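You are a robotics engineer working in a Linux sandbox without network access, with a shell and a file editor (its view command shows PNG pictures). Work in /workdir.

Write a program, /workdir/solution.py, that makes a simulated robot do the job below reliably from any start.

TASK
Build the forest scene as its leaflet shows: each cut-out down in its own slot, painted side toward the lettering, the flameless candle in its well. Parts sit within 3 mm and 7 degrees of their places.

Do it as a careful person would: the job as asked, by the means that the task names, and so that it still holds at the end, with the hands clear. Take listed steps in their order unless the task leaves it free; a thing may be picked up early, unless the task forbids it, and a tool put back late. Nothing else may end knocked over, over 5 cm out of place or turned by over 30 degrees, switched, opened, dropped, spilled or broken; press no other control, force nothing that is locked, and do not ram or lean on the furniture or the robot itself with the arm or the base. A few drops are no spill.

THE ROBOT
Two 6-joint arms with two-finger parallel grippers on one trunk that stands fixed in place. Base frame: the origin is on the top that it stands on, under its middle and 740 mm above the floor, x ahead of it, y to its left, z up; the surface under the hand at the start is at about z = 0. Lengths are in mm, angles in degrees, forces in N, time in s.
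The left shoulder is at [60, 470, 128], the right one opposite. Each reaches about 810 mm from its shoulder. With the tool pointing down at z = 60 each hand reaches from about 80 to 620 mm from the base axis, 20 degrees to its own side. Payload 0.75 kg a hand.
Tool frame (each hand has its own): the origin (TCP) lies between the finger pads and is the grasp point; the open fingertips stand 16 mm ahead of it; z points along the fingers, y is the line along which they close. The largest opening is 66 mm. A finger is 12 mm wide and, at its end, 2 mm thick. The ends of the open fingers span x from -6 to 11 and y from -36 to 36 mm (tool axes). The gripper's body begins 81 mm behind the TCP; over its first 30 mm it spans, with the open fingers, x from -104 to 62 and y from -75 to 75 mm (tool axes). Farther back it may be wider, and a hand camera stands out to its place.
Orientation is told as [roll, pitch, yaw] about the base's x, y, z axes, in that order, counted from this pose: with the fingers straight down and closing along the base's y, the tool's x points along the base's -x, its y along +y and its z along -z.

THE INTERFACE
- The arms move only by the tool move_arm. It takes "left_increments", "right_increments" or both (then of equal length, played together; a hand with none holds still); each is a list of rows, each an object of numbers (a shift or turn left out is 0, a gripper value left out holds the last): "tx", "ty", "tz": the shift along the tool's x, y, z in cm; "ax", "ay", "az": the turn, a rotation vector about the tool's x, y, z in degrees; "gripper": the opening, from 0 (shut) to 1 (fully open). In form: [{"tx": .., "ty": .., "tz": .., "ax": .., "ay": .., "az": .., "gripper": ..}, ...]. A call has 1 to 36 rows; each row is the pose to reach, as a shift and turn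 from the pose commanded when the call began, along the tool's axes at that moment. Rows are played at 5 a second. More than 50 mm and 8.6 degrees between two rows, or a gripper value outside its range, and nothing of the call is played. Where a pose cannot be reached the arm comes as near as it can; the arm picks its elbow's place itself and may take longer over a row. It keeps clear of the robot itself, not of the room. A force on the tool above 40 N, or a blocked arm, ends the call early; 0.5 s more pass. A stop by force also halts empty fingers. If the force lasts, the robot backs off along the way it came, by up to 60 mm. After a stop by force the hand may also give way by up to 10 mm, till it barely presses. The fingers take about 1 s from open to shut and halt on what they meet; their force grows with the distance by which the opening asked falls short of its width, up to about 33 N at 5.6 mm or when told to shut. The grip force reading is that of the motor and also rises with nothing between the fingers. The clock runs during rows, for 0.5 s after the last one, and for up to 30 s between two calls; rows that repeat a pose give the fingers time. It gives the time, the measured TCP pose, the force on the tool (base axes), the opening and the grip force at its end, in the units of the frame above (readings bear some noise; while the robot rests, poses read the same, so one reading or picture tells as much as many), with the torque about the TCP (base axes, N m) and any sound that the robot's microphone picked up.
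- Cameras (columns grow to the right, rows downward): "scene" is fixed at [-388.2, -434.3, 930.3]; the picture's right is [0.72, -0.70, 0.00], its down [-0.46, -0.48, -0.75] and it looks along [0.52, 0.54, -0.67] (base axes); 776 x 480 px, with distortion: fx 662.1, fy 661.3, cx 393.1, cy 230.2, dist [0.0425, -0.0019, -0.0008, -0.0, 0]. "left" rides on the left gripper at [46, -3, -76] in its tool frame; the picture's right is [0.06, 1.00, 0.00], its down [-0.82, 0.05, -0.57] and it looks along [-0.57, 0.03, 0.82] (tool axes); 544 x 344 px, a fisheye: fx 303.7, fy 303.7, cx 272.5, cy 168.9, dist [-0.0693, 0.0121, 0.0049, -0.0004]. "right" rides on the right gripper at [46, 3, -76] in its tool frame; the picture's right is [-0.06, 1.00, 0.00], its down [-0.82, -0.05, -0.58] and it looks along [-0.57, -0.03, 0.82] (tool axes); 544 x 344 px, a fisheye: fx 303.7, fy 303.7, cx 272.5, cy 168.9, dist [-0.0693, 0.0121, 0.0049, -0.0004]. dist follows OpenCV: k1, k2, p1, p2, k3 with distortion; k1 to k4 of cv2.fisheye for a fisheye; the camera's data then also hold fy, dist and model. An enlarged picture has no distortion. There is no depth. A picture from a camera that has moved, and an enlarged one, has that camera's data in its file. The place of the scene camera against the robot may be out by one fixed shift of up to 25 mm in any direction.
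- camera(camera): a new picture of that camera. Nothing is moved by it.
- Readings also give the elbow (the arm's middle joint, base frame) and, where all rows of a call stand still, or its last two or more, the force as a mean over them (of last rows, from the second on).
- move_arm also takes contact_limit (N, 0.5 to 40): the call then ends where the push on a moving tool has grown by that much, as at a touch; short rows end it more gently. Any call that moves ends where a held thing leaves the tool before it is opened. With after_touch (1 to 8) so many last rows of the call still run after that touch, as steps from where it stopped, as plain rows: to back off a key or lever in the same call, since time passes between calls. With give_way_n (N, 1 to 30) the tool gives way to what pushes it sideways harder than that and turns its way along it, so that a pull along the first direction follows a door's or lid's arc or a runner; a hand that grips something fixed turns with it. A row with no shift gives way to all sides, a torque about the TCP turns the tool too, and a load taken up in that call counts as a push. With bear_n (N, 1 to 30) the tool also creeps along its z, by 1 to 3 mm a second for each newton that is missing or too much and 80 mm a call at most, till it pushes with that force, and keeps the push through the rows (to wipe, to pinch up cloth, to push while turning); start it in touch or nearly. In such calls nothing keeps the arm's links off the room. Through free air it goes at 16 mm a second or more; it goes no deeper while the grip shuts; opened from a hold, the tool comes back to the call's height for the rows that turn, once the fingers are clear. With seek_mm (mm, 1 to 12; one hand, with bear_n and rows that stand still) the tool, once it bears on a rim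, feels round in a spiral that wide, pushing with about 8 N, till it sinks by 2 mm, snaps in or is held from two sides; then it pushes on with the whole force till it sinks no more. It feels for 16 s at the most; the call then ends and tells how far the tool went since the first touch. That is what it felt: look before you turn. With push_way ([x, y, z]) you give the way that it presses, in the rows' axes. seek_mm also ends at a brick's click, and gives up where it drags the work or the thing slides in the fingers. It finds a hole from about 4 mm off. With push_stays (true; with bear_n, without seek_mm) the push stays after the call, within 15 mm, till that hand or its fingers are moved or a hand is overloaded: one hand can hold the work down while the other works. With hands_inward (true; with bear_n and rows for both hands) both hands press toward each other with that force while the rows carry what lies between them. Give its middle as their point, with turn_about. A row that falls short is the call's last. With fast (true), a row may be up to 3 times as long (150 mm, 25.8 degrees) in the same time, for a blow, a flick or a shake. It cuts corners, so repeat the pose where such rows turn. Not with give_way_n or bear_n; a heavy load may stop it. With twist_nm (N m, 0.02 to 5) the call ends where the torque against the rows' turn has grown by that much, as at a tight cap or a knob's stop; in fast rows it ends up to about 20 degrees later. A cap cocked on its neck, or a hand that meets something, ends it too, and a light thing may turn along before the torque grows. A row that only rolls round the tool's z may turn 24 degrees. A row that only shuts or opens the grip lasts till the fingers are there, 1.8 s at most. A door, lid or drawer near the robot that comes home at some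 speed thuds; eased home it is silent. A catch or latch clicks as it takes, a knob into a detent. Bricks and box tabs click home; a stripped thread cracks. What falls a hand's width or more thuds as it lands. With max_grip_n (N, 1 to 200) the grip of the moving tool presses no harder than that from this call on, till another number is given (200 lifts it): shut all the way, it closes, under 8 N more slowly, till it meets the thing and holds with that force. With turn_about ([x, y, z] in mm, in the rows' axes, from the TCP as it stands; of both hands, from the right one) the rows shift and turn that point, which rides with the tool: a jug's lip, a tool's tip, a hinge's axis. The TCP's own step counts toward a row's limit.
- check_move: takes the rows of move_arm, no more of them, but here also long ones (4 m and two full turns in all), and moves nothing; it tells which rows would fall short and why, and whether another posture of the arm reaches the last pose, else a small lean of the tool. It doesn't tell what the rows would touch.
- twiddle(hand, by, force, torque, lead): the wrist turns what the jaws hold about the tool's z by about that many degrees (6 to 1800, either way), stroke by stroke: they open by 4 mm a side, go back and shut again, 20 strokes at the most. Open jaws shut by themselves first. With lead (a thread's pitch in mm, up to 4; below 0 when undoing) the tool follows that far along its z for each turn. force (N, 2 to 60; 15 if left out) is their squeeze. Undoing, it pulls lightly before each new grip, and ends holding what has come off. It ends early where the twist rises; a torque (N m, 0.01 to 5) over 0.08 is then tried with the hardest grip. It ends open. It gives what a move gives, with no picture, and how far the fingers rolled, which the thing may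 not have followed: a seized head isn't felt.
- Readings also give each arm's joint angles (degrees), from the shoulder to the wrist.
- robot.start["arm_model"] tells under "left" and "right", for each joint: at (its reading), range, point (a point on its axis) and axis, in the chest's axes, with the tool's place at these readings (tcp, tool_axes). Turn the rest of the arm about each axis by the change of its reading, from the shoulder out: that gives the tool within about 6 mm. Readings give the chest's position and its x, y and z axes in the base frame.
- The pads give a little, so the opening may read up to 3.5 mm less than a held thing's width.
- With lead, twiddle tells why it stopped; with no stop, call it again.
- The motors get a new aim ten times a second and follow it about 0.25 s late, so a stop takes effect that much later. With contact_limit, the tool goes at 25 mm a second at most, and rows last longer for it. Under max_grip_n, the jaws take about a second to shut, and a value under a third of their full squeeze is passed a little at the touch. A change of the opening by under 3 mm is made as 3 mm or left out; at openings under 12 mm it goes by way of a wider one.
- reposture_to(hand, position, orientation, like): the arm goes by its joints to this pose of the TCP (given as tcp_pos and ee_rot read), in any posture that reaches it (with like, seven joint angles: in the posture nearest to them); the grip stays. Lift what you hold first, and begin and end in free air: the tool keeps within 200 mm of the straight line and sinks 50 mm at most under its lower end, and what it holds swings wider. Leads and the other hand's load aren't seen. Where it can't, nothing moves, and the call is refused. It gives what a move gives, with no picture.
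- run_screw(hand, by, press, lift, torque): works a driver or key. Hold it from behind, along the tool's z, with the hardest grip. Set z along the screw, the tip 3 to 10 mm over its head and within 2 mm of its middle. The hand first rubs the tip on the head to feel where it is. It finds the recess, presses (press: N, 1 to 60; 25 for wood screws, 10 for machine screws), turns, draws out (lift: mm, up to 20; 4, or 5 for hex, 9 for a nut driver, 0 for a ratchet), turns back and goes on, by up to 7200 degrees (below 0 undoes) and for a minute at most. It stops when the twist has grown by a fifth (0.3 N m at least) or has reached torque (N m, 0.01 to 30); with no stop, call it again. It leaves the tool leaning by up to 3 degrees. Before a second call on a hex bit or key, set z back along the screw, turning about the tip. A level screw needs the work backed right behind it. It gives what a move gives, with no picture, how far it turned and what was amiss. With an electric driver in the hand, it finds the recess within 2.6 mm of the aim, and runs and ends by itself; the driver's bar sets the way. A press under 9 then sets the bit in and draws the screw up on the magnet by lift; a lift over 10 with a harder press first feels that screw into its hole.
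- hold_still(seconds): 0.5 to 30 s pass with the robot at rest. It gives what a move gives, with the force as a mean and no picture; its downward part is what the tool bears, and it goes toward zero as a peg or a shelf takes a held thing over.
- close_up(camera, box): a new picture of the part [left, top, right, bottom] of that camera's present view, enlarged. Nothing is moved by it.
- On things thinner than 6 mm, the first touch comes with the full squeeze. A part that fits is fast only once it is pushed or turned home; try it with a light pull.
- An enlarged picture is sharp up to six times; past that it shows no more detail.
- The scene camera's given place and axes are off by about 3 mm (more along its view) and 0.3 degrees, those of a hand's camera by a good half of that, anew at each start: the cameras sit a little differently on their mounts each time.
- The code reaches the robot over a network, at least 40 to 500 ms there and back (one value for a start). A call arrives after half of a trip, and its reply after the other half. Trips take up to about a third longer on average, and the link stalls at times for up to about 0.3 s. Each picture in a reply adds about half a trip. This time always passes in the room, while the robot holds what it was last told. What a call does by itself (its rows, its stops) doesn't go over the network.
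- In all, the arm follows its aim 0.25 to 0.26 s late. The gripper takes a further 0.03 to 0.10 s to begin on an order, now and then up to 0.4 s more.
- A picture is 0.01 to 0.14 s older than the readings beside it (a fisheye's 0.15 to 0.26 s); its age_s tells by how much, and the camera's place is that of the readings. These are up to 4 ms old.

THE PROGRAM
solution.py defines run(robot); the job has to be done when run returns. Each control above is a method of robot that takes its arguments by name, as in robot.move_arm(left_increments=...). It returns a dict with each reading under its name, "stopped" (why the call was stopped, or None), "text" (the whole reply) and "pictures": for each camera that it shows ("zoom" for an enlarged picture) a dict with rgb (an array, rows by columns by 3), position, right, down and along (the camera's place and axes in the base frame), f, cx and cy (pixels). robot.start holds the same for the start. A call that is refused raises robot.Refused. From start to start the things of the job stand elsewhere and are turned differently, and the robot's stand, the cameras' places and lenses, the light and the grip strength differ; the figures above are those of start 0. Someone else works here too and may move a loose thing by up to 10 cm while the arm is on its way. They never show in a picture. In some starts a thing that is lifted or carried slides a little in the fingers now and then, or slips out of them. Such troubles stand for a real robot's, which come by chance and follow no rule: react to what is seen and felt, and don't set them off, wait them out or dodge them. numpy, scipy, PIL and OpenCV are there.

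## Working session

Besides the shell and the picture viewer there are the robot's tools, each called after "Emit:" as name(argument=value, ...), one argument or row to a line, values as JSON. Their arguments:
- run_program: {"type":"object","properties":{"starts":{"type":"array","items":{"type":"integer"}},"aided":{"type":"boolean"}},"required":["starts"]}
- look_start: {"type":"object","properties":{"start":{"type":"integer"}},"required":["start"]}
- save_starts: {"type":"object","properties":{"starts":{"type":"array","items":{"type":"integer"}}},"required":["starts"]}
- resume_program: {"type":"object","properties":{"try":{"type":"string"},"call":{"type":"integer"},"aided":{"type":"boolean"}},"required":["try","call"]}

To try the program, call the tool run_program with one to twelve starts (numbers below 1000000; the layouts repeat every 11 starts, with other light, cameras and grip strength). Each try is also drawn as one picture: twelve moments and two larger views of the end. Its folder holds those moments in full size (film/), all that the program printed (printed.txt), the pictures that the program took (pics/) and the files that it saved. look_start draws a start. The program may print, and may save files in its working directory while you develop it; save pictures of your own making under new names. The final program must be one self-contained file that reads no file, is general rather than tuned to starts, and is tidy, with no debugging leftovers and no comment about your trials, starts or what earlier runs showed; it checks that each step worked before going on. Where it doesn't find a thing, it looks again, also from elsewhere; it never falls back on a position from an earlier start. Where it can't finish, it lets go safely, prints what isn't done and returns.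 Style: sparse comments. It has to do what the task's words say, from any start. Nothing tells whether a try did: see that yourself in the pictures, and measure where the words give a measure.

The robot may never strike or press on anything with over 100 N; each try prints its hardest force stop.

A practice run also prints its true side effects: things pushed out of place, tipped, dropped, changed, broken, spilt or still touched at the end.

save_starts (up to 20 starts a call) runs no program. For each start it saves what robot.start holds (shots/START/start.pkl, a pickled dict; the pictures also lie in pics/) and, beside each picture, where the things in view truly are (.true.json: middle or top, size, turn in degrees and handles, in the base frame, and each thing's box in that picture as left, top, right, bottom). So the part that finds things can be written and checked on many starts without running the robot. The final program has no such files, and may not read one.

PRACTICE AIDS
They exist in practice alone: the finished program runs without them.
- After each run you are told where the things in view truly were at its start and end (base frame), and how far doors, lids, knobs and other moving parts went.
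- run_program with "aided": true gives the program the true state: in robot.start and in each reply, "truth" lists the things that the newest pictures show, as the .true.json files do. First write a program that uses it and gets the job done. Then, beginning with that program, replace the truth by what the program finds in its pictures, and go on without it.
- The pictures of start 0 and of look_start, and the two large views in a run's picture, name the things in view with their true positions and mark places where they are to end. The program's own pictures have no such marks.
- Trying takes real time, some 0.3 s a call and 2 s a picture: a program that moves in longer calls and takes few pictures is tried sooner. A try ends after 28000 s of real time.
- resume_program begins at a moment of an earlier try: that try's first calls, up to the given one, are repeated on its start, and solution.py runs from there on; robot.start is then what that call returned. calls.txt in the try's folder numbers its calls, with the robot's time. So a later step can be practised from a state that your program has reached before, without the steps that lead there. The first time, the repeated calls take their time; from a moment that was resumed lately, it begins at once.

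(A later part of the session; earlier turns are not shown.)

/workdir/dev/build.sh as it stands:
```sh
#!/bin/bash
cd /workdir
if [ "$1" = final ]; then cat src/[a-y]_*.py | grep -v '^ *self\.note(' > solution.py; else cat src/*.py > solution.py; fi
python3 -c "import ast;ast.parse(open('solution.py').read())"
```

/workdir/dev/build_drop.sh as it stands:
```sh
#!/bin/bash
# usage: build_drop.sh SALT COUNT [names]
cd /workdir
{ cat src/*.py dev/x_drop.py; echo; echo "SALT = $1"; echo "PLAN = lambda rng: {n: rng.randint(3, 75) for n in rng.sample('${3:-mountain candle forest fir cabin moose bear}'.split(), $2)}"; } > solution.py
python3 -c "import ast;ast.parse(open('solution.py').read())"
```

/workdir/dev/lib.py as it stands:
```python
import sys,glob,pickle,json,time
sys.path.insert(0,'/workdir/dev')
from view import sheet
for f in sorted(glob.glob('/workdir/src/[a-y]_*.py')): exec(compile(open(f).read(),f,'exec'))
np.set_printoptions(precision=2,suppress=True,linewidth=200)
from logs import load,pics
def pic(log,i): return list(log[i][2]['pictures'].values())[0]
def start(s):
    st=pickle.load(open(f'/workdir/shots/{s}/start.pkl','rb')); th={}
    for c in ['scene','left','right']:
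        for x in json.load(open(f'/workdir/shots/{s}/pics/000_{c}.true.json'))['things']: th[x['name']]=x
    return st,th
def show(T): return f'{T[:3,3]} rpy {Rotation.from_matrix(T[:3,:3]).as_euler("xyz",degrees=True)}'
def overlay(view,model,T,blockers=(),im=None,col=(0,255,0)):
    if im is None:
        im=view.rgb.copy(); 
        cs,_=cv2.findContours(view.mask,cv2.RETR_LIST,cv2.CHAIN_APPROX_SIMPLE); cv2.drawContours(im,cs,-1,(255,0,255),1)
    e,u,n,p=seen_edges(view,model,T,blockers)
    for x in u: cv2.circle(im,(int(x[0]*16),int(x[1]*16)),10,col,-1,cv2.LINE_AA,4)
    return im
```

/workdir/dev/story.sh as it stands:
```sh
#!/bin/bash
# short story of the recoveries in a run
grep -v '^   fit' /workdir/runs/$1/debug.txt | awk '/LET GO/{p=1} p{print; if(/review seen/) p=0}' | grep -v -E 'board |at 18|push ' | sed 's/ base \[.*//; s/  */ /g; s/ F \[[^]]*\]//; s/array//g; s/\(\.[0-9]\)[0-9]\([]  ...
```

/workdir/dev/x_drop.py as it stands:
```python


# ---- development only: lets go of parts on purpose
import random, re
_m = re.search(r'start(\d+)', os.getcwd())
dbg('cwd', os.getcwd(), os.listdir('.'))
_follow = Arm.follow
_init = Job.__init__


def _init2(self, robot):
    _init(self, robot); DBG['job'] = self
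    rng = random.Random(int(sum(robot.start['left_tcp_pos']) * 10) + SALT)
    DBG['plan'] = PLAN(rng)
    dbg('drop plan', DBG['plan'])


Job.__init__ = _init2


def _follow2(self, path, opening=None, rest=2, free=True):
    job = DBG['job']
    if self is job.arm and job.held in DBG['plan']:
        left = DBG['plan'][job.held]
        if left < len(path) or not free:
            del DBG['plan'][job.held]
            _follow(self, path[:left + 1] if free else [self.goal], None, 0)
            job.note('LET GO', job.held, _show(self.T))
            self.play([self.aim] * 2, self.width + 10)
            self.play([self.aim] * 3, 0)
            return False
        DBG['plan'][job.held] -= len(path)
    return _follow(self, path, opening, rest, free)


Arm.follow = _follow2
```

Emit:
run_program(
  starts=[6,7,8,10],
  aided=true,
)

```text
start 6: the program ran to its end; ended at 1238 s after 455 calls; force stops 0; side effects: none; picture: runs/030_start6/film.png
truly, at the start (base frame, mm): slotted scene base middle [136.0, 209.0, 15.0], turned -50.0 degrees; mountain cut-out middle [375.0, 400.0, 77.0], turned -90.0 degrees; forest cut-out middle [375.0, 0.0, 58.0], turned -90.0 degrees; fir cut-out middle [290.0, 30.0, 59.0], turned -90.0 degrees; cabin cut-out middle [290.0, 415.0, 45.0], turned -90.0 degrees; moose cut-out middle [205.0, -22.0, 41.0], turned -90.0 degrees; bear cut-out middle [205.0, 372.0, 30.0], turned -90.0 degrees; flameless candle middle [139.0, -16.0, 23.0], turned 10.0 degrees; forest scene leaflet middle [536.0, 268.0, 133.0], turned -97.0 degrees; frayed buff middle [255.0, -280.0, 9.0], turned -70.0 degrees; brushroll leaflet middle [544.0, -300.0, 133.0], turned -90.0 degrees
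truly, at the end (base frame, mm): slotted scene base middle [136.0, 209.0, 15.0], turned -50.0 degrees; mountain cut-out middle [177.0, 244.0, 89.0], turned -50.0 degrees; forest cut-out middle [335.0, 192.0, 3.0], turned -180.0 degrees; fir cut-out middle [83.0, 246.0, 71.0], turned -50.0 degrees; cabin cut-out middle [155.0, 158.0, 57.0], turned -51.0 degrees; moose cut-out middle [74.0, 199.0, 53.0], turned -50.0 degrees; bear cut-out middle [122.0, 141.0, 42.0], turned -50.0 degrees; flameless candle middle [187.0, 177.0, 41.0], turned 124.0 degrees; brass thumb nut middle [250.0, -439.0, 124.0], turned -136.0 degrees; clamping flange middle [251.0, -439.0, 109.0], turned -91.0 degrees; tan bristle ring middle [251.0, -439.0, 94.0], turned -91.0 degrees; buff middle [250.0, -439.0, 76.0], turned -91.0 degrees; black bristle ring middle [250.0, -439.0, 58.0], turned -90.0 degrees; black bristle ring middle [250.0, -439.0, 40.0], turned -90.0 degrees; frayed buff middle [255.0, -280.0, 9.0], turned -70.0 degrees; brushroll stand middle [250.0, -439.0, 65.0], turned -91.0 degrees
Trouble: the forest has slipped out of the fingers
Trouble: the grip on the forest failed
Trouble: the grip on the forest failed
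Trouble: the grip on the forest failed
Trouble: the grip on the forest failed
Trouble: the moose has slipped out of the fingers
Trouble: the moose has slipped out of the fingers
Trouble: the bear has slipped out of the fingers
Not done: forest

start 7: the program ran to its end; ended at 1261 s after 521 calls; force stops 0; side effects: none; picture: runs/030_start7/film.png
truly, at the start (base frame, mm): slotted scene base middle [204.0, 203.0, 15.0], turned -53.0 degrees; mountain cut-out middle [375.0, 400.0, 77.0], turned -90.0 degrees; forest cut-out middle [375.0, 0.0, 58.0], turned -90.0 degrees; fir cut-out middle [290.0, 30.0, 59.0], turned -90.0 degrees; cabin cut-out middle [290.0, 415.0, 45.0], turned -90.0 degrees; moose cut-out middle [205.0, -22.0, 41.0], turned -90.0 degrees; bear cut-out middle [205.0, 372.0, 30.0], turned -90.0 degrees; flameless candle middle [369.0, 129.0, 23.0], turned 76.0 degrees; brass thumb nut middle [250.0, -441.0, 124.0], turned -64.0 degrees; clamping flange middle [250.0, -440.0, 109.0], turned -90.0 degrees; tan bristle ring middle [250.0, -440.0, 94.0], turned -90.0 degrees; buff middle [250.0, -440.0, 76.0], turned -90.0 degrees; black bristle ring middle [250.0, -440.0, 58.0], turned -90.0 degrees; black bristle ring middle [250.0, -440.0, 40.0], turned -90.0 degrees; brushroll stand middle [250.0, -441.0, 65.0], turned -90.0 degrees; brushroll leaflet middle [544.0, -300.0, 133.0], turned -90.0 degrees
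truly, at the end (base frame, mm): slotted scene base middle [205.0, 201.0, 15.0], turned -53.0 degrees; mountain cut-out middle [248.0, 234.0, 89.0], turned -53.0 degrees; forest cut-out middle [201.0, 239.0, 70.0], turned -53.0 degrees; fir cut-out middle [205.0, 174.0, 33.0], turned -152.0 degrees; cabin cut-out middle [375.0, 432.0, 45.0], turned -90.0 degrees; moose cut-out middle [226.0, 197.0, 68.0], turned -50.0 degrees; bear cut-out middle [188.0, 135.0, 42.0], turned -53.0 degrees; flameless candle middle [255.0, 166.0, 41.0], turned 38.0 degrees; brass thumb nut middle [250.0, -441.0, 124.0], turned -64.0 degrees; clamping flange middle [250.0, -440.0, 109.0], turned -90.0 degrees; tan bristle ring middle [250.0, -440.0, 94.0], turned -90.0 degrees; buff middle [250.0, -440.0, 76.0], turned -90.0 degrees; black bristle ring middle [250.0, -440.0, 58.0], turned -90.0 degrees; black bristle ring middle [250.0, -440.0, 40.0], turned -90.0 degrees; frayed buff middle [255.0, -280.0, 9.0], turned -70.0 degrees; brushroll stand middle [250.0, -441.0, 65.0], turned -90.0 degrees
Trouble: the fir has slipped out of the fingers
Trouble: the fir has slipped out of the fingers
Trouble: there is no room to grasp the fir
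Trouble: there is no room to grasp the fir
Trouble: there is no room to grasp the fir
Trouble: there is no room to grasp the fir
Trouble: there is no room to grasp the fir
Trouble: there is no room to grasp the fir
Trouble: the cabin has slipped out of the fingers
Trouble: the cabin does not find its seat
Trouble: the moose has slipped out of the fingers
Trouble: there is no room to grasp the moose
Trouble: there is no room to grasp the moose
Trouble: there is no room to grasp the moose
Trouble: there is no room to grasp the moose
Trouble: there is no room to grasp the moose
Trouble: there is no room to grasp the moose
Trouble: there is no room to grasp the moose
Not done: fir, cabin, moose

start 8: the program ran to its end; ended at 1611 s after 505 calls; force stops 0; side effects: none; picture: runs/030_start8/film.png
truly, at the start (base frame, mm): slotted scene base middle [199.0, 203.0, 15.0], turned 150.0 degrees; mountain cut-out middle [375.0, 400.0, 77.0], turned -90.0 degrees; forest cut-out middle [375.0, 0.0, 58.0], turned -90.0 degrees; fir cut-out middle [290.0, 30.0, 59.0], turned -90.0 degrees; cabin cut-out middle [290.0, 415.0, 45.0], turned -90.0 degrees; moose cut-out middle [205.0, -22.0, 41.0], turned -90.0 degrees; bear cut-out middle [205.0, 372.0, 30.0], turned -90.0 degrees; flameless candle middle [147.0, 31.0, 23.0], turned 138.0 degrees; brass thumb nut middle [250.0, -440.0, 124.0], turned -64.0 degrees; clamping flange middle [250.0, -441.0, 109.0], turned -90.0 degrees; tan bristle ring middle [250.0, -441.0, 94.0], turned -90.0 degrees; buff middle [250.0, -440.0, 76.0], turned -90.0 degrees; black bristle ring middle [250.0, -441.0, 58.0], turned -90.0 degrees; black bristle ring middle [250.0, -441.0, 40.0], turned -90.0 degrees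; brushroll stand middle [250.0, -440.0, 65.0], turned -90.0 degrees; brushroll leaflet middle [544.0, -300.0, 133.0], turned -90.0 degrees
truly, at the end (base frame, mm): slotted scene base middle [199.0, 203.0, 15.0], turned 150.0 degrees; mountain cut-out middle [172.0, 157.0, 89.0], turned 150.0 degrees; forest cut-out middle [218.0, 172.0, 70.0], turned 150.0 degrees; fir cut-out middle [262.0, 188.0, 71.0], turned 150.0 degrees; cabin cut-out middle [163.0, 244.0, 57.0], turned -30.0 degrees; moose cut-out middle [254.0, 234.0, 53.0], turned 150.0 degrees; bear cut-out middle [189.0, 271.0, 42.0], turned 150.0 degrees; flameless candle middle [140.0, 216.0, 41.0], turned 63.0 degrees; brass thumb nut middle [250.0, -440.0, 124.0], turned -64.0 degrees; clamping flange middle [250.0, -441.0, 109.0], turned -90.0 degrees; tan bristle ring middle [250.0, -441.0, 94.0], turned -90.0 degrees; buff middle [250.0, -440.0, 76.0], turned -90.0 degrees; black bristle ring middle [250.0, -441.0, 58.0], turned -90.0 degrees; forest scene leaflet middle [551.0, 312.0, 133.0], turned -92.0 degrees; black bristle ring middle [250.0, -441.0, 40.0], turned -90.0 degrees; frayed buff middle [255.0, -280.0, 9.0], turned -70.0 degrees
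Trouble: the forest has slipped out of the fingers
Trouble: the fir has slipped out of the fingers
Trouble: the fir is not found
Trouble: the fir is not found
Trouble: the fir is not found
Trouble: the cabin has slipped out of the fingers
Trouble: the cabin does not find its seat
The forest scene is built.

start 10: the program ran to its end; ended at 2436 s after 577 calls; force stops 0; side effects: roll felt worn was pushed out of place; picture: runs/030_start10/film.png
truly, at the start (base frame, mm): slotted scene base middle [160.0, 173.0, 15.0], turned 117.0 degrees; mountain cut-out middle [375.0, 400.0, 77.0], turned -90.0 degrees; forest cut-out middle [375.0, 0.0, 58.0], turned -90.0 degrees; fir cut-out middle [290.0, 30.0, 59.0], turned -90.0 degrees; cabin cut-out middle [290.0, 415.0, 45.0], turned -90.0 degrees; moose cut-out middle [205.0, -22.0, 41.0], turned -90.0 degrees; bear cut-out middle [205.0, 372.0, 30.0], turned -90.0 degrees; flameless candle middle [198.0, -148.0, 23.0], turned -75.0 degrees; brass thumb nut middle [251.0, -439.0, 124.0], turned -152.0 degrees; clamping flange middle [251.0, -439.0, 109.0], turned -92.0 degrees; tan bristle ring middle [251.0, -439.0, 94.0], turned -92.0 degrees; buff middle [251.0, -439.0, 76.0], turned -91.0 degrees; black bristle ring middle [251.0, -439.0, 58.0], turned -91.0 degrees; black bristle ring middle [251.0, -439.0, 40.0], turned -91.0 degrees; brushroll stand middle [251.0, -439.0, 65.0], turned -91.0 degrees; brushroll leaflet middle [544.0, -300.0, 133.0], turned -90.0 degrees
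truly, at the end (base frame, mm): slotted scene base middle [111.0, 151.0, 15.0], turned 111.0 degrees; mountain cut-out middle [61.0, 131.0, 89.0], turned 111.0 degrees; forest cut-out middle [242.0, 154.0, 3.0], turned -68.0 degrees; fir cut-out middle [150.0, 99.0, 71.0], turned 112.0 degrees; cabin cut-out middle [109.0, 205.0, 57.0], turned 111.0 degrees; moose cut-out middle [113.0, -300.0, 28.0], turned -99.0 degrees; bear cut-out middle [145.0, 211.0, 48.0], turned 112.0 degrees; flameless candle middle [73.0, 198.0, 41.0], turned 171.0 degrees; brass thumb nut middle [251.0, -439.0, 124.0], turned -152.0 degrees; frayed buff middle [262.0, -303.0, 9.0], turned -32.0 degrees; clamping flange middle [251.0, -439.0, 109.0], turned -92.0 degrees; tan bristle ring middle [251.0, -439.0, 94.0], turned -92.0 degrees; buff middle [251.0, -439.0, 76.0], turned -91.0 degrees; black bristle ring middle [251.0, -439.0, 58.0], turned -91.0 degrees; black bristle ring middle [251.0, -439.0, 40.0], turned -91.0 degrees; brushroll stand middle [251.0, -439.0, 65.0], turned -91.0 degrees
Trouble: the forest has slipped out of the fingers
Trouble: the grip on the forest failed
Trouble: the grip on the forest failed
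Trouble: the forest has slipped out of the fingers
Trouble: the forest has slipped out of the fingers
Trouble: the grip on the forest failed
Trouble: the grip on the forest failed
Trouble: the moose has slipped out of the fingers
Trouble: the moose is not where it was
Trouble: the moose is not found
Trouble: the moose is not found
Trouble: the moose is not found
Trouble: the moose is not found
Trouble: the moose is not found
Trouble: the moose is not found
Trouble: the bear has slipped out of the fingers
Trouble: the grip on the bear failed
Trouble: there is no room to grasp the bear
Trouble: there is no room to grasp the bear
Trouble: there is no room to grasp the bear
Not done: forest, moose, bear
```

```bash
cd /workdir && dev/story.sh 030_start10 | grep -v None | head -90; python3 dev/score.py 030_start10
```

```text
[106] LET GO forest [151.0 202.7 279.1] [179.9 0.3 116.9] 
[108] TROUBLE the forest has slipped out of the fingers 
[113] spot forest 0.8 
[114] spot close forest 0.9 [155.9 227.9 31.6 -29.0 -46.9 110.3] 
[114] ==== forest grasp ('edges', ([ 0.0, 0.7, -0.6]), ([ -0.0, 0.6, 0.7])) cpu 0.3 
[116] measure forest 0.9 [ 0.1 -0.0 -1.6 -0.6 -0.0 -0.2] 
[118] measure forest 0.9 [ -0.6 -0.0 -0.0 0.1 0.1 0.1] 
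[120] pinched 0.0 [ 0.2 0.6 0.7 -0.2 -0.2 0.0] 
[120] TROUBLE the grip on the forest failed 
[125] spot forest 0.6 
[126] spot close forest 0.8 [163.5 237.8 32.3 -33.9 -58.2 108.2] 
[126] ==== forest grasp ('edges', ([ 0.0, 0.9, -0.3]), ([ -0.0, 0.3, 0.9])) cpu 0.3 
[128] measure forest 0.9 [ -1.1 0.1 -1.4 -0.7 0.2 0.3] 
[130] measure forest 0.9 [ -0.1 -0.1 0.0 0.1 -0.0 0.0] 
[132] pinched 47.6 [ -0.0 -0.2 0.3 -0.0 -0.0 -0.0] 
[138] ==== forest grasp ('edges', ([ 0.0, 0.7, -0.6]), ([ -0.0, 0.6, 0.7])) cpu 0.3 
[140] measure forest 0.9 [ 0.9 0.4 0.1 -0.4 0.1 -0.7] 
[142] measure forest 0.9 [ -0.5 -0.3 0.3 -0.2 -0.0 -0.1] 
[144] pinched 0.0 [ 1.0 -0.5 -2.5 -0.7 0.0 -0.5] 
[144] TROUBLE the grip on the forest failed 
[149] spot forest 0.7 
[150] spot close forest 0.8 [224.5 197.9 2.7 -79.7 49.6 -48.9] 
[150] ==== forest grasp ('edges', ([ 0.0, 0.7, -0.6]), ([ -0.0, 0.6, 0.7])) cpu 0.3 
[153] measure forest 0.9 [ -2.2 0.1 0.5 -0.2 -0.2 -1.1] 
[155] measure forest 0.9 [ -0.7 0.0 -0.1 0.1 0.0 -0.0] 
[157] pinched 45.2 [ 2.7 0.5 -3.4 -0.9 0.1 -0.6] 
[158] !! stopped in row 4 (left hand): the held thing left the tool; the commanded pose is now the measured one ['stoppe
[158] TROUBLE the forest has slipped out of the fingers 
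[163] spot forest 0.8 
[164] spot close forest 0.8 [217.1 197.8 3.0 -81.3 50.9 -48.7] 
[164] ==== forest grasp ('edges', ([ 0.0, 0.7, -0.6]), ([ -0.0, 0.6, 0.7])) cpu 0.3 
[167] measure forest 0.9 [ 0.0 0.4 0.0 1.7 -0.4 -1.0] 
[169] measure forest 0.9 [ -0.4 -0.0 -0.1 0.0 0.0 0.0] 
[171] pinched 45.2 [ 2.4 -0.2 -3.0 -0.9 0.1 -0.3] 
[172] !! stopped in row 3 (left hand): the held thing left the tool; the commanded pose is now the measured one ['stoppe
[172] TROUBLE the forest has slipped out of the fingers 
[177] spot forest 0.8 
[178] spot close forest 0.8 [214.4 192.2 2.9 -79.4 54.6 -52.5] 
[178] ==== forest grasp ('edges', ([ 0.0, 0.7, -0.6]), ([ -0.0, 0.6, 0.7])) cpu 0.3 
[181] measure forest 0.9 [ -0.0 0.2 0.4 1.4 -0.4 -1.1] 
[183] measure forest 0.9 [ -0.7 0.2 -0.2 0.1 0.0 0.0] 
[185] !! stopped in row 3 (left hand): the held thing left the tool; the commanded pose is now the measured one ['stoppe
[185] pinched 0.0 [ 0.4 0.5 -1.5 -0.6 -0.2 -0.3] 
[185] TROUBLE the grip on the forest failed 
[190] spot forest 0.7 
[191] spot close forest 0.8 [204.7 163.0 2.8 -79.3 50.8 -50.2] 
[191] ==== forest grasp ('edges', ([ 0.0, 0.7, -0.6]), ([ -0.0, 0.6, 0.7])) cpu 0.3 
[194] measure forest 0.9 [ -2.4 0.4 0.2 -0.1 -0.2 -1.0] 
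[196] measure forest 0.9 [ -0.7 -0.1 0.1 0.1 0.1 0.0] 
[198] pinched 0.0 [ 2.2 -0.1 -4.4 -0.8 0.1 -0.5] 
[198] TROUBLE the grip on the forest failed 
[201] ==== fir grasp [ -3.5 0.0 70.0] [ 0.0 0.0 180.0] cpu 0.8 
[208] pinched 5.6 [ -0.1 0.6 -1.2 0.0 0.3 0.0] 
[213] gauge seen 0.8 0.9 [ -1.0 0.0 -1.1 0.0 0.3 0.0] T 10 -139 foot 190 tilt 1
[222] hold 0.7 [ 0.0 0.1 -0.0 0.1 -0.0 -0.0] 
[230] hold 0.8 [ 0.0 0.1 -0.0 0.1 -0.0 -0.0] 
[230] seen [ -0.2 0.9 2.2 0.0 -0.1 -0.0] T 10 0 foot -1 tilt 12
[237] hold 0.8 [ 0.0 0.1 -0.0 0.1 -0.0 -0.0] 
[237] seen [ 2.3 -0.0 0.8 0.0 -0.4 -0.0] T 11 0 foot -1 tilt 12
[242] hold 0.8 [ -0.0 0.1 -0.0 0.1 0.0 -0.0] 
[243] home seen [ 0.3 -0.2 1.7 -0.1 -0.1 0.0] T -1 0 foot -12 tilt 0
[249] review seen mountain 0.8 [ -0.1 0.1 -0.0 -0.1 0.2 0.0] T -1 -0 foot -12 tilt 0
[299] LET GO moose [205.5 43.6 251.5] [178.4 8.2 -100.5] 
[301] TROUBLE the moose has slipped out of the fingers 
[307] spot moose 0.6 
[310] spot moose 0.6 
[311] spot close moose 0.7 [120.2 96.9 39.5 27.4 -16.7 39.2] 
[311] ==== moose grasp [ 12.5 0.0 56.7] [ 0.0 -27.0 180.0] cpu 1.1 
[313] measure moose 0.4 [ 2.7 0.8 0.7 -0.0 -2.4 0.3] 
[313] TROUBLE the moose is not where it was 
[320] spot moose 0.6 
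[321] spot close moose 0.6 [ 50.7 84.7 69.4 -104.1 -14.4 -115.8] 
[337] spot moose 0.6 
[344] TROUBLE the moose is not found 
[351] spot moose 0.6 
[352] spot close moose 0.6 [ 95.2 202.0 51.1 -119.0 -84.8 82.2] 
[368] spot moose 0.6 
[369] spot close moose 0.6 [469.0 141.0 52.7 73.8 -37.4 17.9] 
[375] TROUBLE the moose is not found 
[390] spot moose 0.6 
[391] spot close moose 0.6 [ 80.4 72.0 65.5 24.5 52.0 -15.1] 
[399] spot moose 0.6 
[400] spot close moose 0.6 [469.0 141.0 52.9 73.0 -38.4 18.9] 
[406] TROUBLE the moose is not found 
[418] spot moose 0.6 
[419] spot close moose 0.6 [ 62.6 35.1 48.7 -22.1 55.0 0.4] 
[422] spot moose 0.6 
[423] spot close moose 0.6 [-67.8 55.2 81.2 -87.0 100.9 -29.4] 
[431] spot moose 0.6 
[432] spot close moose 0.6 [464.5 56.8 59.3 -47.0 99.2 68.5] 
030_start10 mou 0.8/0 can 0.8/0 for 156.9/90 fir 0.6/0 cab 1.0/0 moo 444.8/84 bea 6.1/17 | 49:mountain tilt 3 y -4.4 50:mountain tilt 0 y 0.1 107:mountain tilt 4 y 4.6 158:base[151.0, 168.0] 158:mountain tilt 0 y -0.3 172:base[144.0, 165.0] 172:mountain tilt 4 y 4.1 185:base[128.0, 156.0] 198:base[111.0, 151.0] 198:mountain tilt 0 y 0.2
```

```bash
cd /workdir && dev/story.sh 030_start8 | grep -v -E 'None|spot fir|spot close fir 0.6|^\[[0-9]*\] hold' | awk '/LET GO fir/{p=1} p' | head -70; python3 dev/score.py 030_start8
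```

```text
[183] LET GO fir [246.1 196.7 172.0] [-179.1 -13.3 -29.9] 
[185] TROUBLE the fir has slipped out of the fingers 
[199] spot close fir 0.7 [268.1 185.6 -1.1 -15.1 4.2 -18.8] 
[217] TROUBLE the fir is not found 
[246] TROUBLE the fir is not found 
[276] TROUBLE the fir is not found 
[292] spot close fir 0.7 [267.9 187.4 21.2 1.6 0.4 149.3] 
[292] ==== fir grasp [ -0.5 0.0 88.7] [ 0.0 -27.0 0.0] cpu 0.9 
[294] measure fir 1.0 [ -0.5 0.4 0.8 -0.2 -0.0 0.3] 
[296] measure fir 0.9 [ 0.5 0.3 -1.9 -0.1 -0.3 0.2] 
[299] pinched 5.5 [ 0.7 0.4 -0.6 0.0 -0.1 0.0] 
[304] gauge seen 0.9 1.0 [ 2.0 0.0 -3.0 0.0 1.7 0.0] T -32 2 foot 164 tilt 28
[316] seen [ 0.2 -0.4 1.0 -0.1 0.0 -0.2] T 10 -0 foot -1 tilt 13
[322] home seen [ 2.5 0.4 1.7 0.2 -0.0 -0.3] T 2 -0 foot -12 tilt 2
[328] review seen mountain 0.8 [ 0.1 0.0 -0.1 -0.0 -0.1 0.0] T -0 0 foot -12 tilt 0
[340] LET GO cabin [294.7 413.7 99.9] [-179.8 18.0 -90.1] 
[342] TROUBLE the cabin has slipped out of the fingers 
[349] spot cabin 0.6 
[350] spot close cabin 0.7 [296.0 417.8 5.7 0.5 -0.1 90.3] 
[350] ==== cabin grasp [ -0.8 0.0 62.6] [ 0.0 -18.0 180.0] cpu 1.0 
[353] measure cabin 0.7 [ 0.3 1.9 2.8 -0.0 0.2 -0.0] 
[355] measure cabin 0.8 [ -0.0 -0.0 0.4 0.2 -0.1 0.1] 
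[357] pinched 4.8 [ -0.2 -0.2 0.4 -0.1 -0.0 0.0] 
[362] gauge seen 0.9 1.0 [ -5.0 -0.0 -7.0 -0.0 2.6 0.0] T -129 11 foot 182 tilt 16
[376] seen [ -0.1 -0.5 1.6 0.1 -0.0 0.1] T -3 -1 foot 1 tilt 10
[383] seen [ 1.2 -0.6 2.8 -0.0 -0.1 -0.0] T -2 -1 foot 3 tilt 10
[386] TROUBLE the cabin does not find its seat 
[392] gauge seen 0.9 1.0 [ 0.2 0.0 0.2 0.0 -0.4 -0.0] T -129 12 foot 185 tilt 16
[402] seen [ -0.7 0.1 3.4 -0.1 0.1 0.3] T -4 1 foot 1 tilt 9
[408] home seen [ -2.0 1.4 4.6 0.3 0.5 -0.4] T -0 0 foot -12 tilt 1
[414] review seen mountain 0.8 [ 0.1 0.0 -0.0 0.0 -0.0 0.1] T -0 0 foot -12 tilt 0
030_start8 mou 0.8/0 can 0.5/0 for 0.7/0 fir 0.5/0 cab 0.6/0 moo 0.5/0 bea 0.4/0 | 54:mountain tilt 4 y -4.3 65:mountain tilt 1 y -0.7 184:fir tilt 8 y 1.0 185:fir tilt 0 y -0.5 301:fir tilt 28 y 1.6 308:fir tilt 14 y -1.3 318:fir tilt 16 y -0.6 319:fir tilt 3 y -0.4 323:fir tilt 0 y 0.4
```

```bash
cd /workdir && dev/story.sh 030_start7 | grep -v -E 'None|no room|measure' | head -75; python3 dev/score.py 030_start7
```

```text
[143] LET GO fir [203.1 206.3 276.7] [-179.8 -0.3 107.2] 
[145] TROUBLE the fir has slipped out of the fingers 
[150] spot fir 0.7 
[151] spot close fir 0.8 [205.2 170.1 42.8 -5.6 114.8 -98.2] 
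[151] ==== fir grasp ('edges', ([ 0.0, 1.0, -0.0]), ([ -0.0, 0.0, 1.0])) cpu 0.4 
[158] pinched 29.4 [ -0.0 -0.8 0.8 0.1 0.0 -0.1] 
[160] TROUBLE the fir has slipped out of the fingers 
[166] spot fir 0.8 
[167] spot close fir 0.8 [178.9 217.0 27.9 -27.8 109.5 -113.5] 
[185] ==== cabin grasp [ -3.5 0.0 62.0] [ 0.0 0.0 180.0] cpu 0.6 
[192] pinched 5.0 [ 0.0 0.2 0.4 0.2 0.0 0.0] 
[197] gauge seen 0.9 1.0 [ 0.7 -0.0 0.6 -0.0 -0.0 -0.0] T 14 61 foot 198 tilt 1
[198] LET GO cabin [293.0 216.8 284.8] [179.4 -0.1 -166.2] 
[200] TROUBLE the cabin has slipped out of the fingers 
[205] spot cabin 0.6 
[206] spot close cabin 0.6 [385.3 282.8 6.2 -41.3 -98.4 100.7] 
[210] spot cabin 0.8 
[211] spot close cabin 0.8 [387.3 283.2 4.6 84.4 -37.0 -35.7] 
[211] ==== cabin grasp ('edges', ([ 0.0, -1.0, -0.0]), ([ -0.0, -0.0, 1.0])) cpu 0.2 
[218] pinched 53.0 [ -0.4 -0.7 0.3 0.2 -0.1 0.0] 
[224] ==== cabin grasp ('edges', ([ 0.0, -0.6, -0.8]), ([ -0.0, -0.8, 0.6])) cpu 0.4 
[230] pinched 53.0 [ 0.5 1.0 -1.7 -0.4 0.0 -0.4] 
[237] hold 0.9 [ 0.1 -0.6 -2.3 0.0 -0.3 0.1] 
[245] hold 1.0 [ -0.0 -0.7 -2.5 0.0 -0.1 0.0] 
[245] seen [ -1.7 0.2 2.3 0.6 0.4 0.4] T -82 254 foot -14 tilt 9
[251] hold 0.9 [ -0.0 -0.6 -2.5 0.0 -0.2 0.0] 
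[251] seen [ 0.5 0.0 2.2 0.0 0.2 0.0] T -85 255 foot -14 tilt 9
[256] hold 0.9 [ -0.0 -1.5 -2.4 -0.6 -0.1 -0.0] 
[257] home seen [ -2.2 -2.3 5.0 -0.5 0.5 -0.4] T -84 258 foot -24 tilt 2
[259] ==== cabin grasp [ -3.5 0.0 62.0] [ 0.0 0.0 180.0] cpu 0.8 
[267] pinched 5.0 [ 0.0 -0.8 1.5 0.4 -0.0 0.0] 
[272] gauge seen 0.9 1.0 [ -0.7 -0.0 -0.7 -0.0 0.8 -0.0] T 14 64 foot 198 tilt 0
[278] hold 0.9 [ -0.0 -0.0 0.0 0.1 -0.0 -0.0] 
[283] hold 0.9 [ -0.0 0.0 0.0 0.0 -0.0 0.0] 
[283] seen [ -0.2 0.5 2.2 0.3 0.1 0.0] T -130 290 foot -12 tilt 9
[287] hold 0.9 [ -0.0 0.0 0.0 0.0 -0.0 -0.0] 
[287] seen [ 0.5 -0.3 4.0 -0.0 -0.0 0.2] T -130 290 foot -11 tilt 9
[290] TROUBLE the cabin does not find its seat 
[296] gauge seen 0.9 1.0 [ 1.8 0.0 0.2 0.0 -2.2 0.0] T 13 63 foot 197 tilt 2
[302] hold 0.7 [ 0.0 0.0 -0.0 0.0 -0.0 0.0] 
[306] hold 0.7 [ 0.0 0.0 -0.0 0.0 -0.0 -0.0] 
[306] seen [ -0.0 0.0 2.9 0.1 -0.0 -0.5] T -134 293 foot -17 tilt 9
[309] hold 0.7 [ 0.0 0.0 -0.0 0.0 -0.0 0.0] 
[309] seen [ 0.3 -0.3 2.3 0.0 -0.0 -0.3] T -135 293 foot -18 tilt 9
[314] hold 0.6 [ 0.0 0.0 -0.0 -0.0 -0.0 0.0] 
[315] home seen [ -2.9 3.8 8.4 0.9 0.1 0.1] T -133 294 foot -24 tilt 3
[317] ==== cabin grasp [ -3.5 0.0 62.0] [ 0.0 0.0 180.0] cpu 0.7 
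[324] pinched 5.0 [ 0.4 -0.6 0.2 0.1 0.0 0.0] 
[329] gauge seen 0.9 1.0 [ -1.4 -0.0 -2.8 -0.0 -0.3 -0.0] T 14 64 foot 195 tilt 1
[335] hold 0.9 [ -0.0 0.0 0.0 0.1 0.0 0.0] 
[343] hold 0.9 [ -0.0 0.0 0.0 0.1 0.0 0.0] 
[343] seen [ -2.1 0.8 2.0 0.2 0.0 0.1] T -136 295 foot -12 tilt 9
[347] hold 0.9 [ -0.0 -0.0 0.0 0.0 0.0 -0.0] 
[347] seen [ 1.0 -0.0 2.2 -0.2 0.1 -0.5] T -134 293 foot -12 tilt 9
[352] hold 1.0 [ -0.0 -0.0 0.0 0.1 -0.0 0.0] 
[353] home seen [ -0.7 1.5 3.7 0.6 0.2 0.3] T -132 292 foot -24 tilt 1
[355] ==== cabin grasp [ -3.5 0.0 62.0] [ 0.0 0.0 180.0] cpu 0.8 
[361] pinched 5.0 [ 0.3 0.2 0.2 0.0 0.0 0.1] 
[366] gauge seen 0.9 1.0 [ -0.0 -0.0 0.1 -0.0 0.2 -0.0] T 15 61 foot 196 tilt 1
[372] hold 0.8 [ 0.0 0.0 -0.0 0.0 -0.0 -0.0] 
[376] hold 0.8 [ 0.0 0.0 -0.0 0.0 -0.0 -0.0] 
[376] seen [ 0.6 0.1 3.0 -0.1 -0.0 -0.2] T -130 290 foot -15 tilt 10
[381] hold 0.8 [ 0.0 0.0 -0.0 0.0 -0.0 -0.0] 
[382] home seen [ 3.4 3.0 5.8 0.8 -0.2 -0.2] T -130 292 foot -24 tilt 2
[384] ==== cabin grasp [ -3.5 0.0 62.0] [ 0.0 0.0 180.0] cpu 0.8 
[390] pinched 5.0 [ 0.5 -0.4 -0.6 -0.0 -0.0 -0.0] 
[395] gauge seen 0.9 1.0 [ 1.1 -0.0 -0.8 -0.0 -0.8 -0.0] T 15 61 foot 195 tilt 1
[401] hold 0.6 [ 0.0 0.0 -0.0 0.0 0.0 0.0] 
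[409] hold 0.6 [ 0.0 0.0 -0.0 0.0 0.0 0.0] 
[409] seen [ 0.2 0.3 1.7 0.2 0.1 -0.0] T -135 293 foot -18 tilt 8
[414] hold 0.5 [ 0.0 -0.0 -0.0 -0.0 -0.0 -0.1] 
[415] home seen [ -2.9 3.3 7.1 0.8 0.1 0.1] T -133 294 foot -24 tilt 2
[417] ==== moose grasp [ -4.5 0.0 51.0] [ 0.0 0.0 0.0] cpu 1.1 
[424] pinched 5.3 [ 0.2 0.4 1.7 -0.1 0.1 0.0] 
[429] gauge seen 0.9 1.0 [ 0.6 -0.0 1.1 -0.0 -0.4 -0.0] T 99 96 foot 211 tilt 1
030_start7 mou 0.5/0 can 0.9/0 for 1.8/2 fir 91.8/90 cab 322.3/0 moo 85.1/10 bea 0.9/0 | 144:forest tilt 4 y 3.1 199:mountain tilt 4 y -4.0 431:forest tilt 2 y 1.7 512:mountain tilt 0 y 0.2
```

```bash
cd /workdir && ls && ls dev dev/src && wc -l dev/src/*.py && cat dev/build.sh && cat dev/build_drop.sh
```

```text
dev
pics
runs
shots
solution.py
src
start0
dev:
bench_board.py
bench_fallen.py
bench_gauge.py
build.sh
build_drop.sh
capture.py
common.py
data
exp_fric.py
exp_push.py
fingers.py
geo.py
holds.py
kin.py
lib.py
logs.py
mc.py
mc_fall.py
mock.py
outl.py
replay.py
score.py
sheet.py
slides.py
solution_fallback_023.py
src_v023
src_v029
story.sh
truth.py
view.py
x_drop.py
x_look.py
x_wedge.pyls: cannot access 'dev/src': No such file or directory
```

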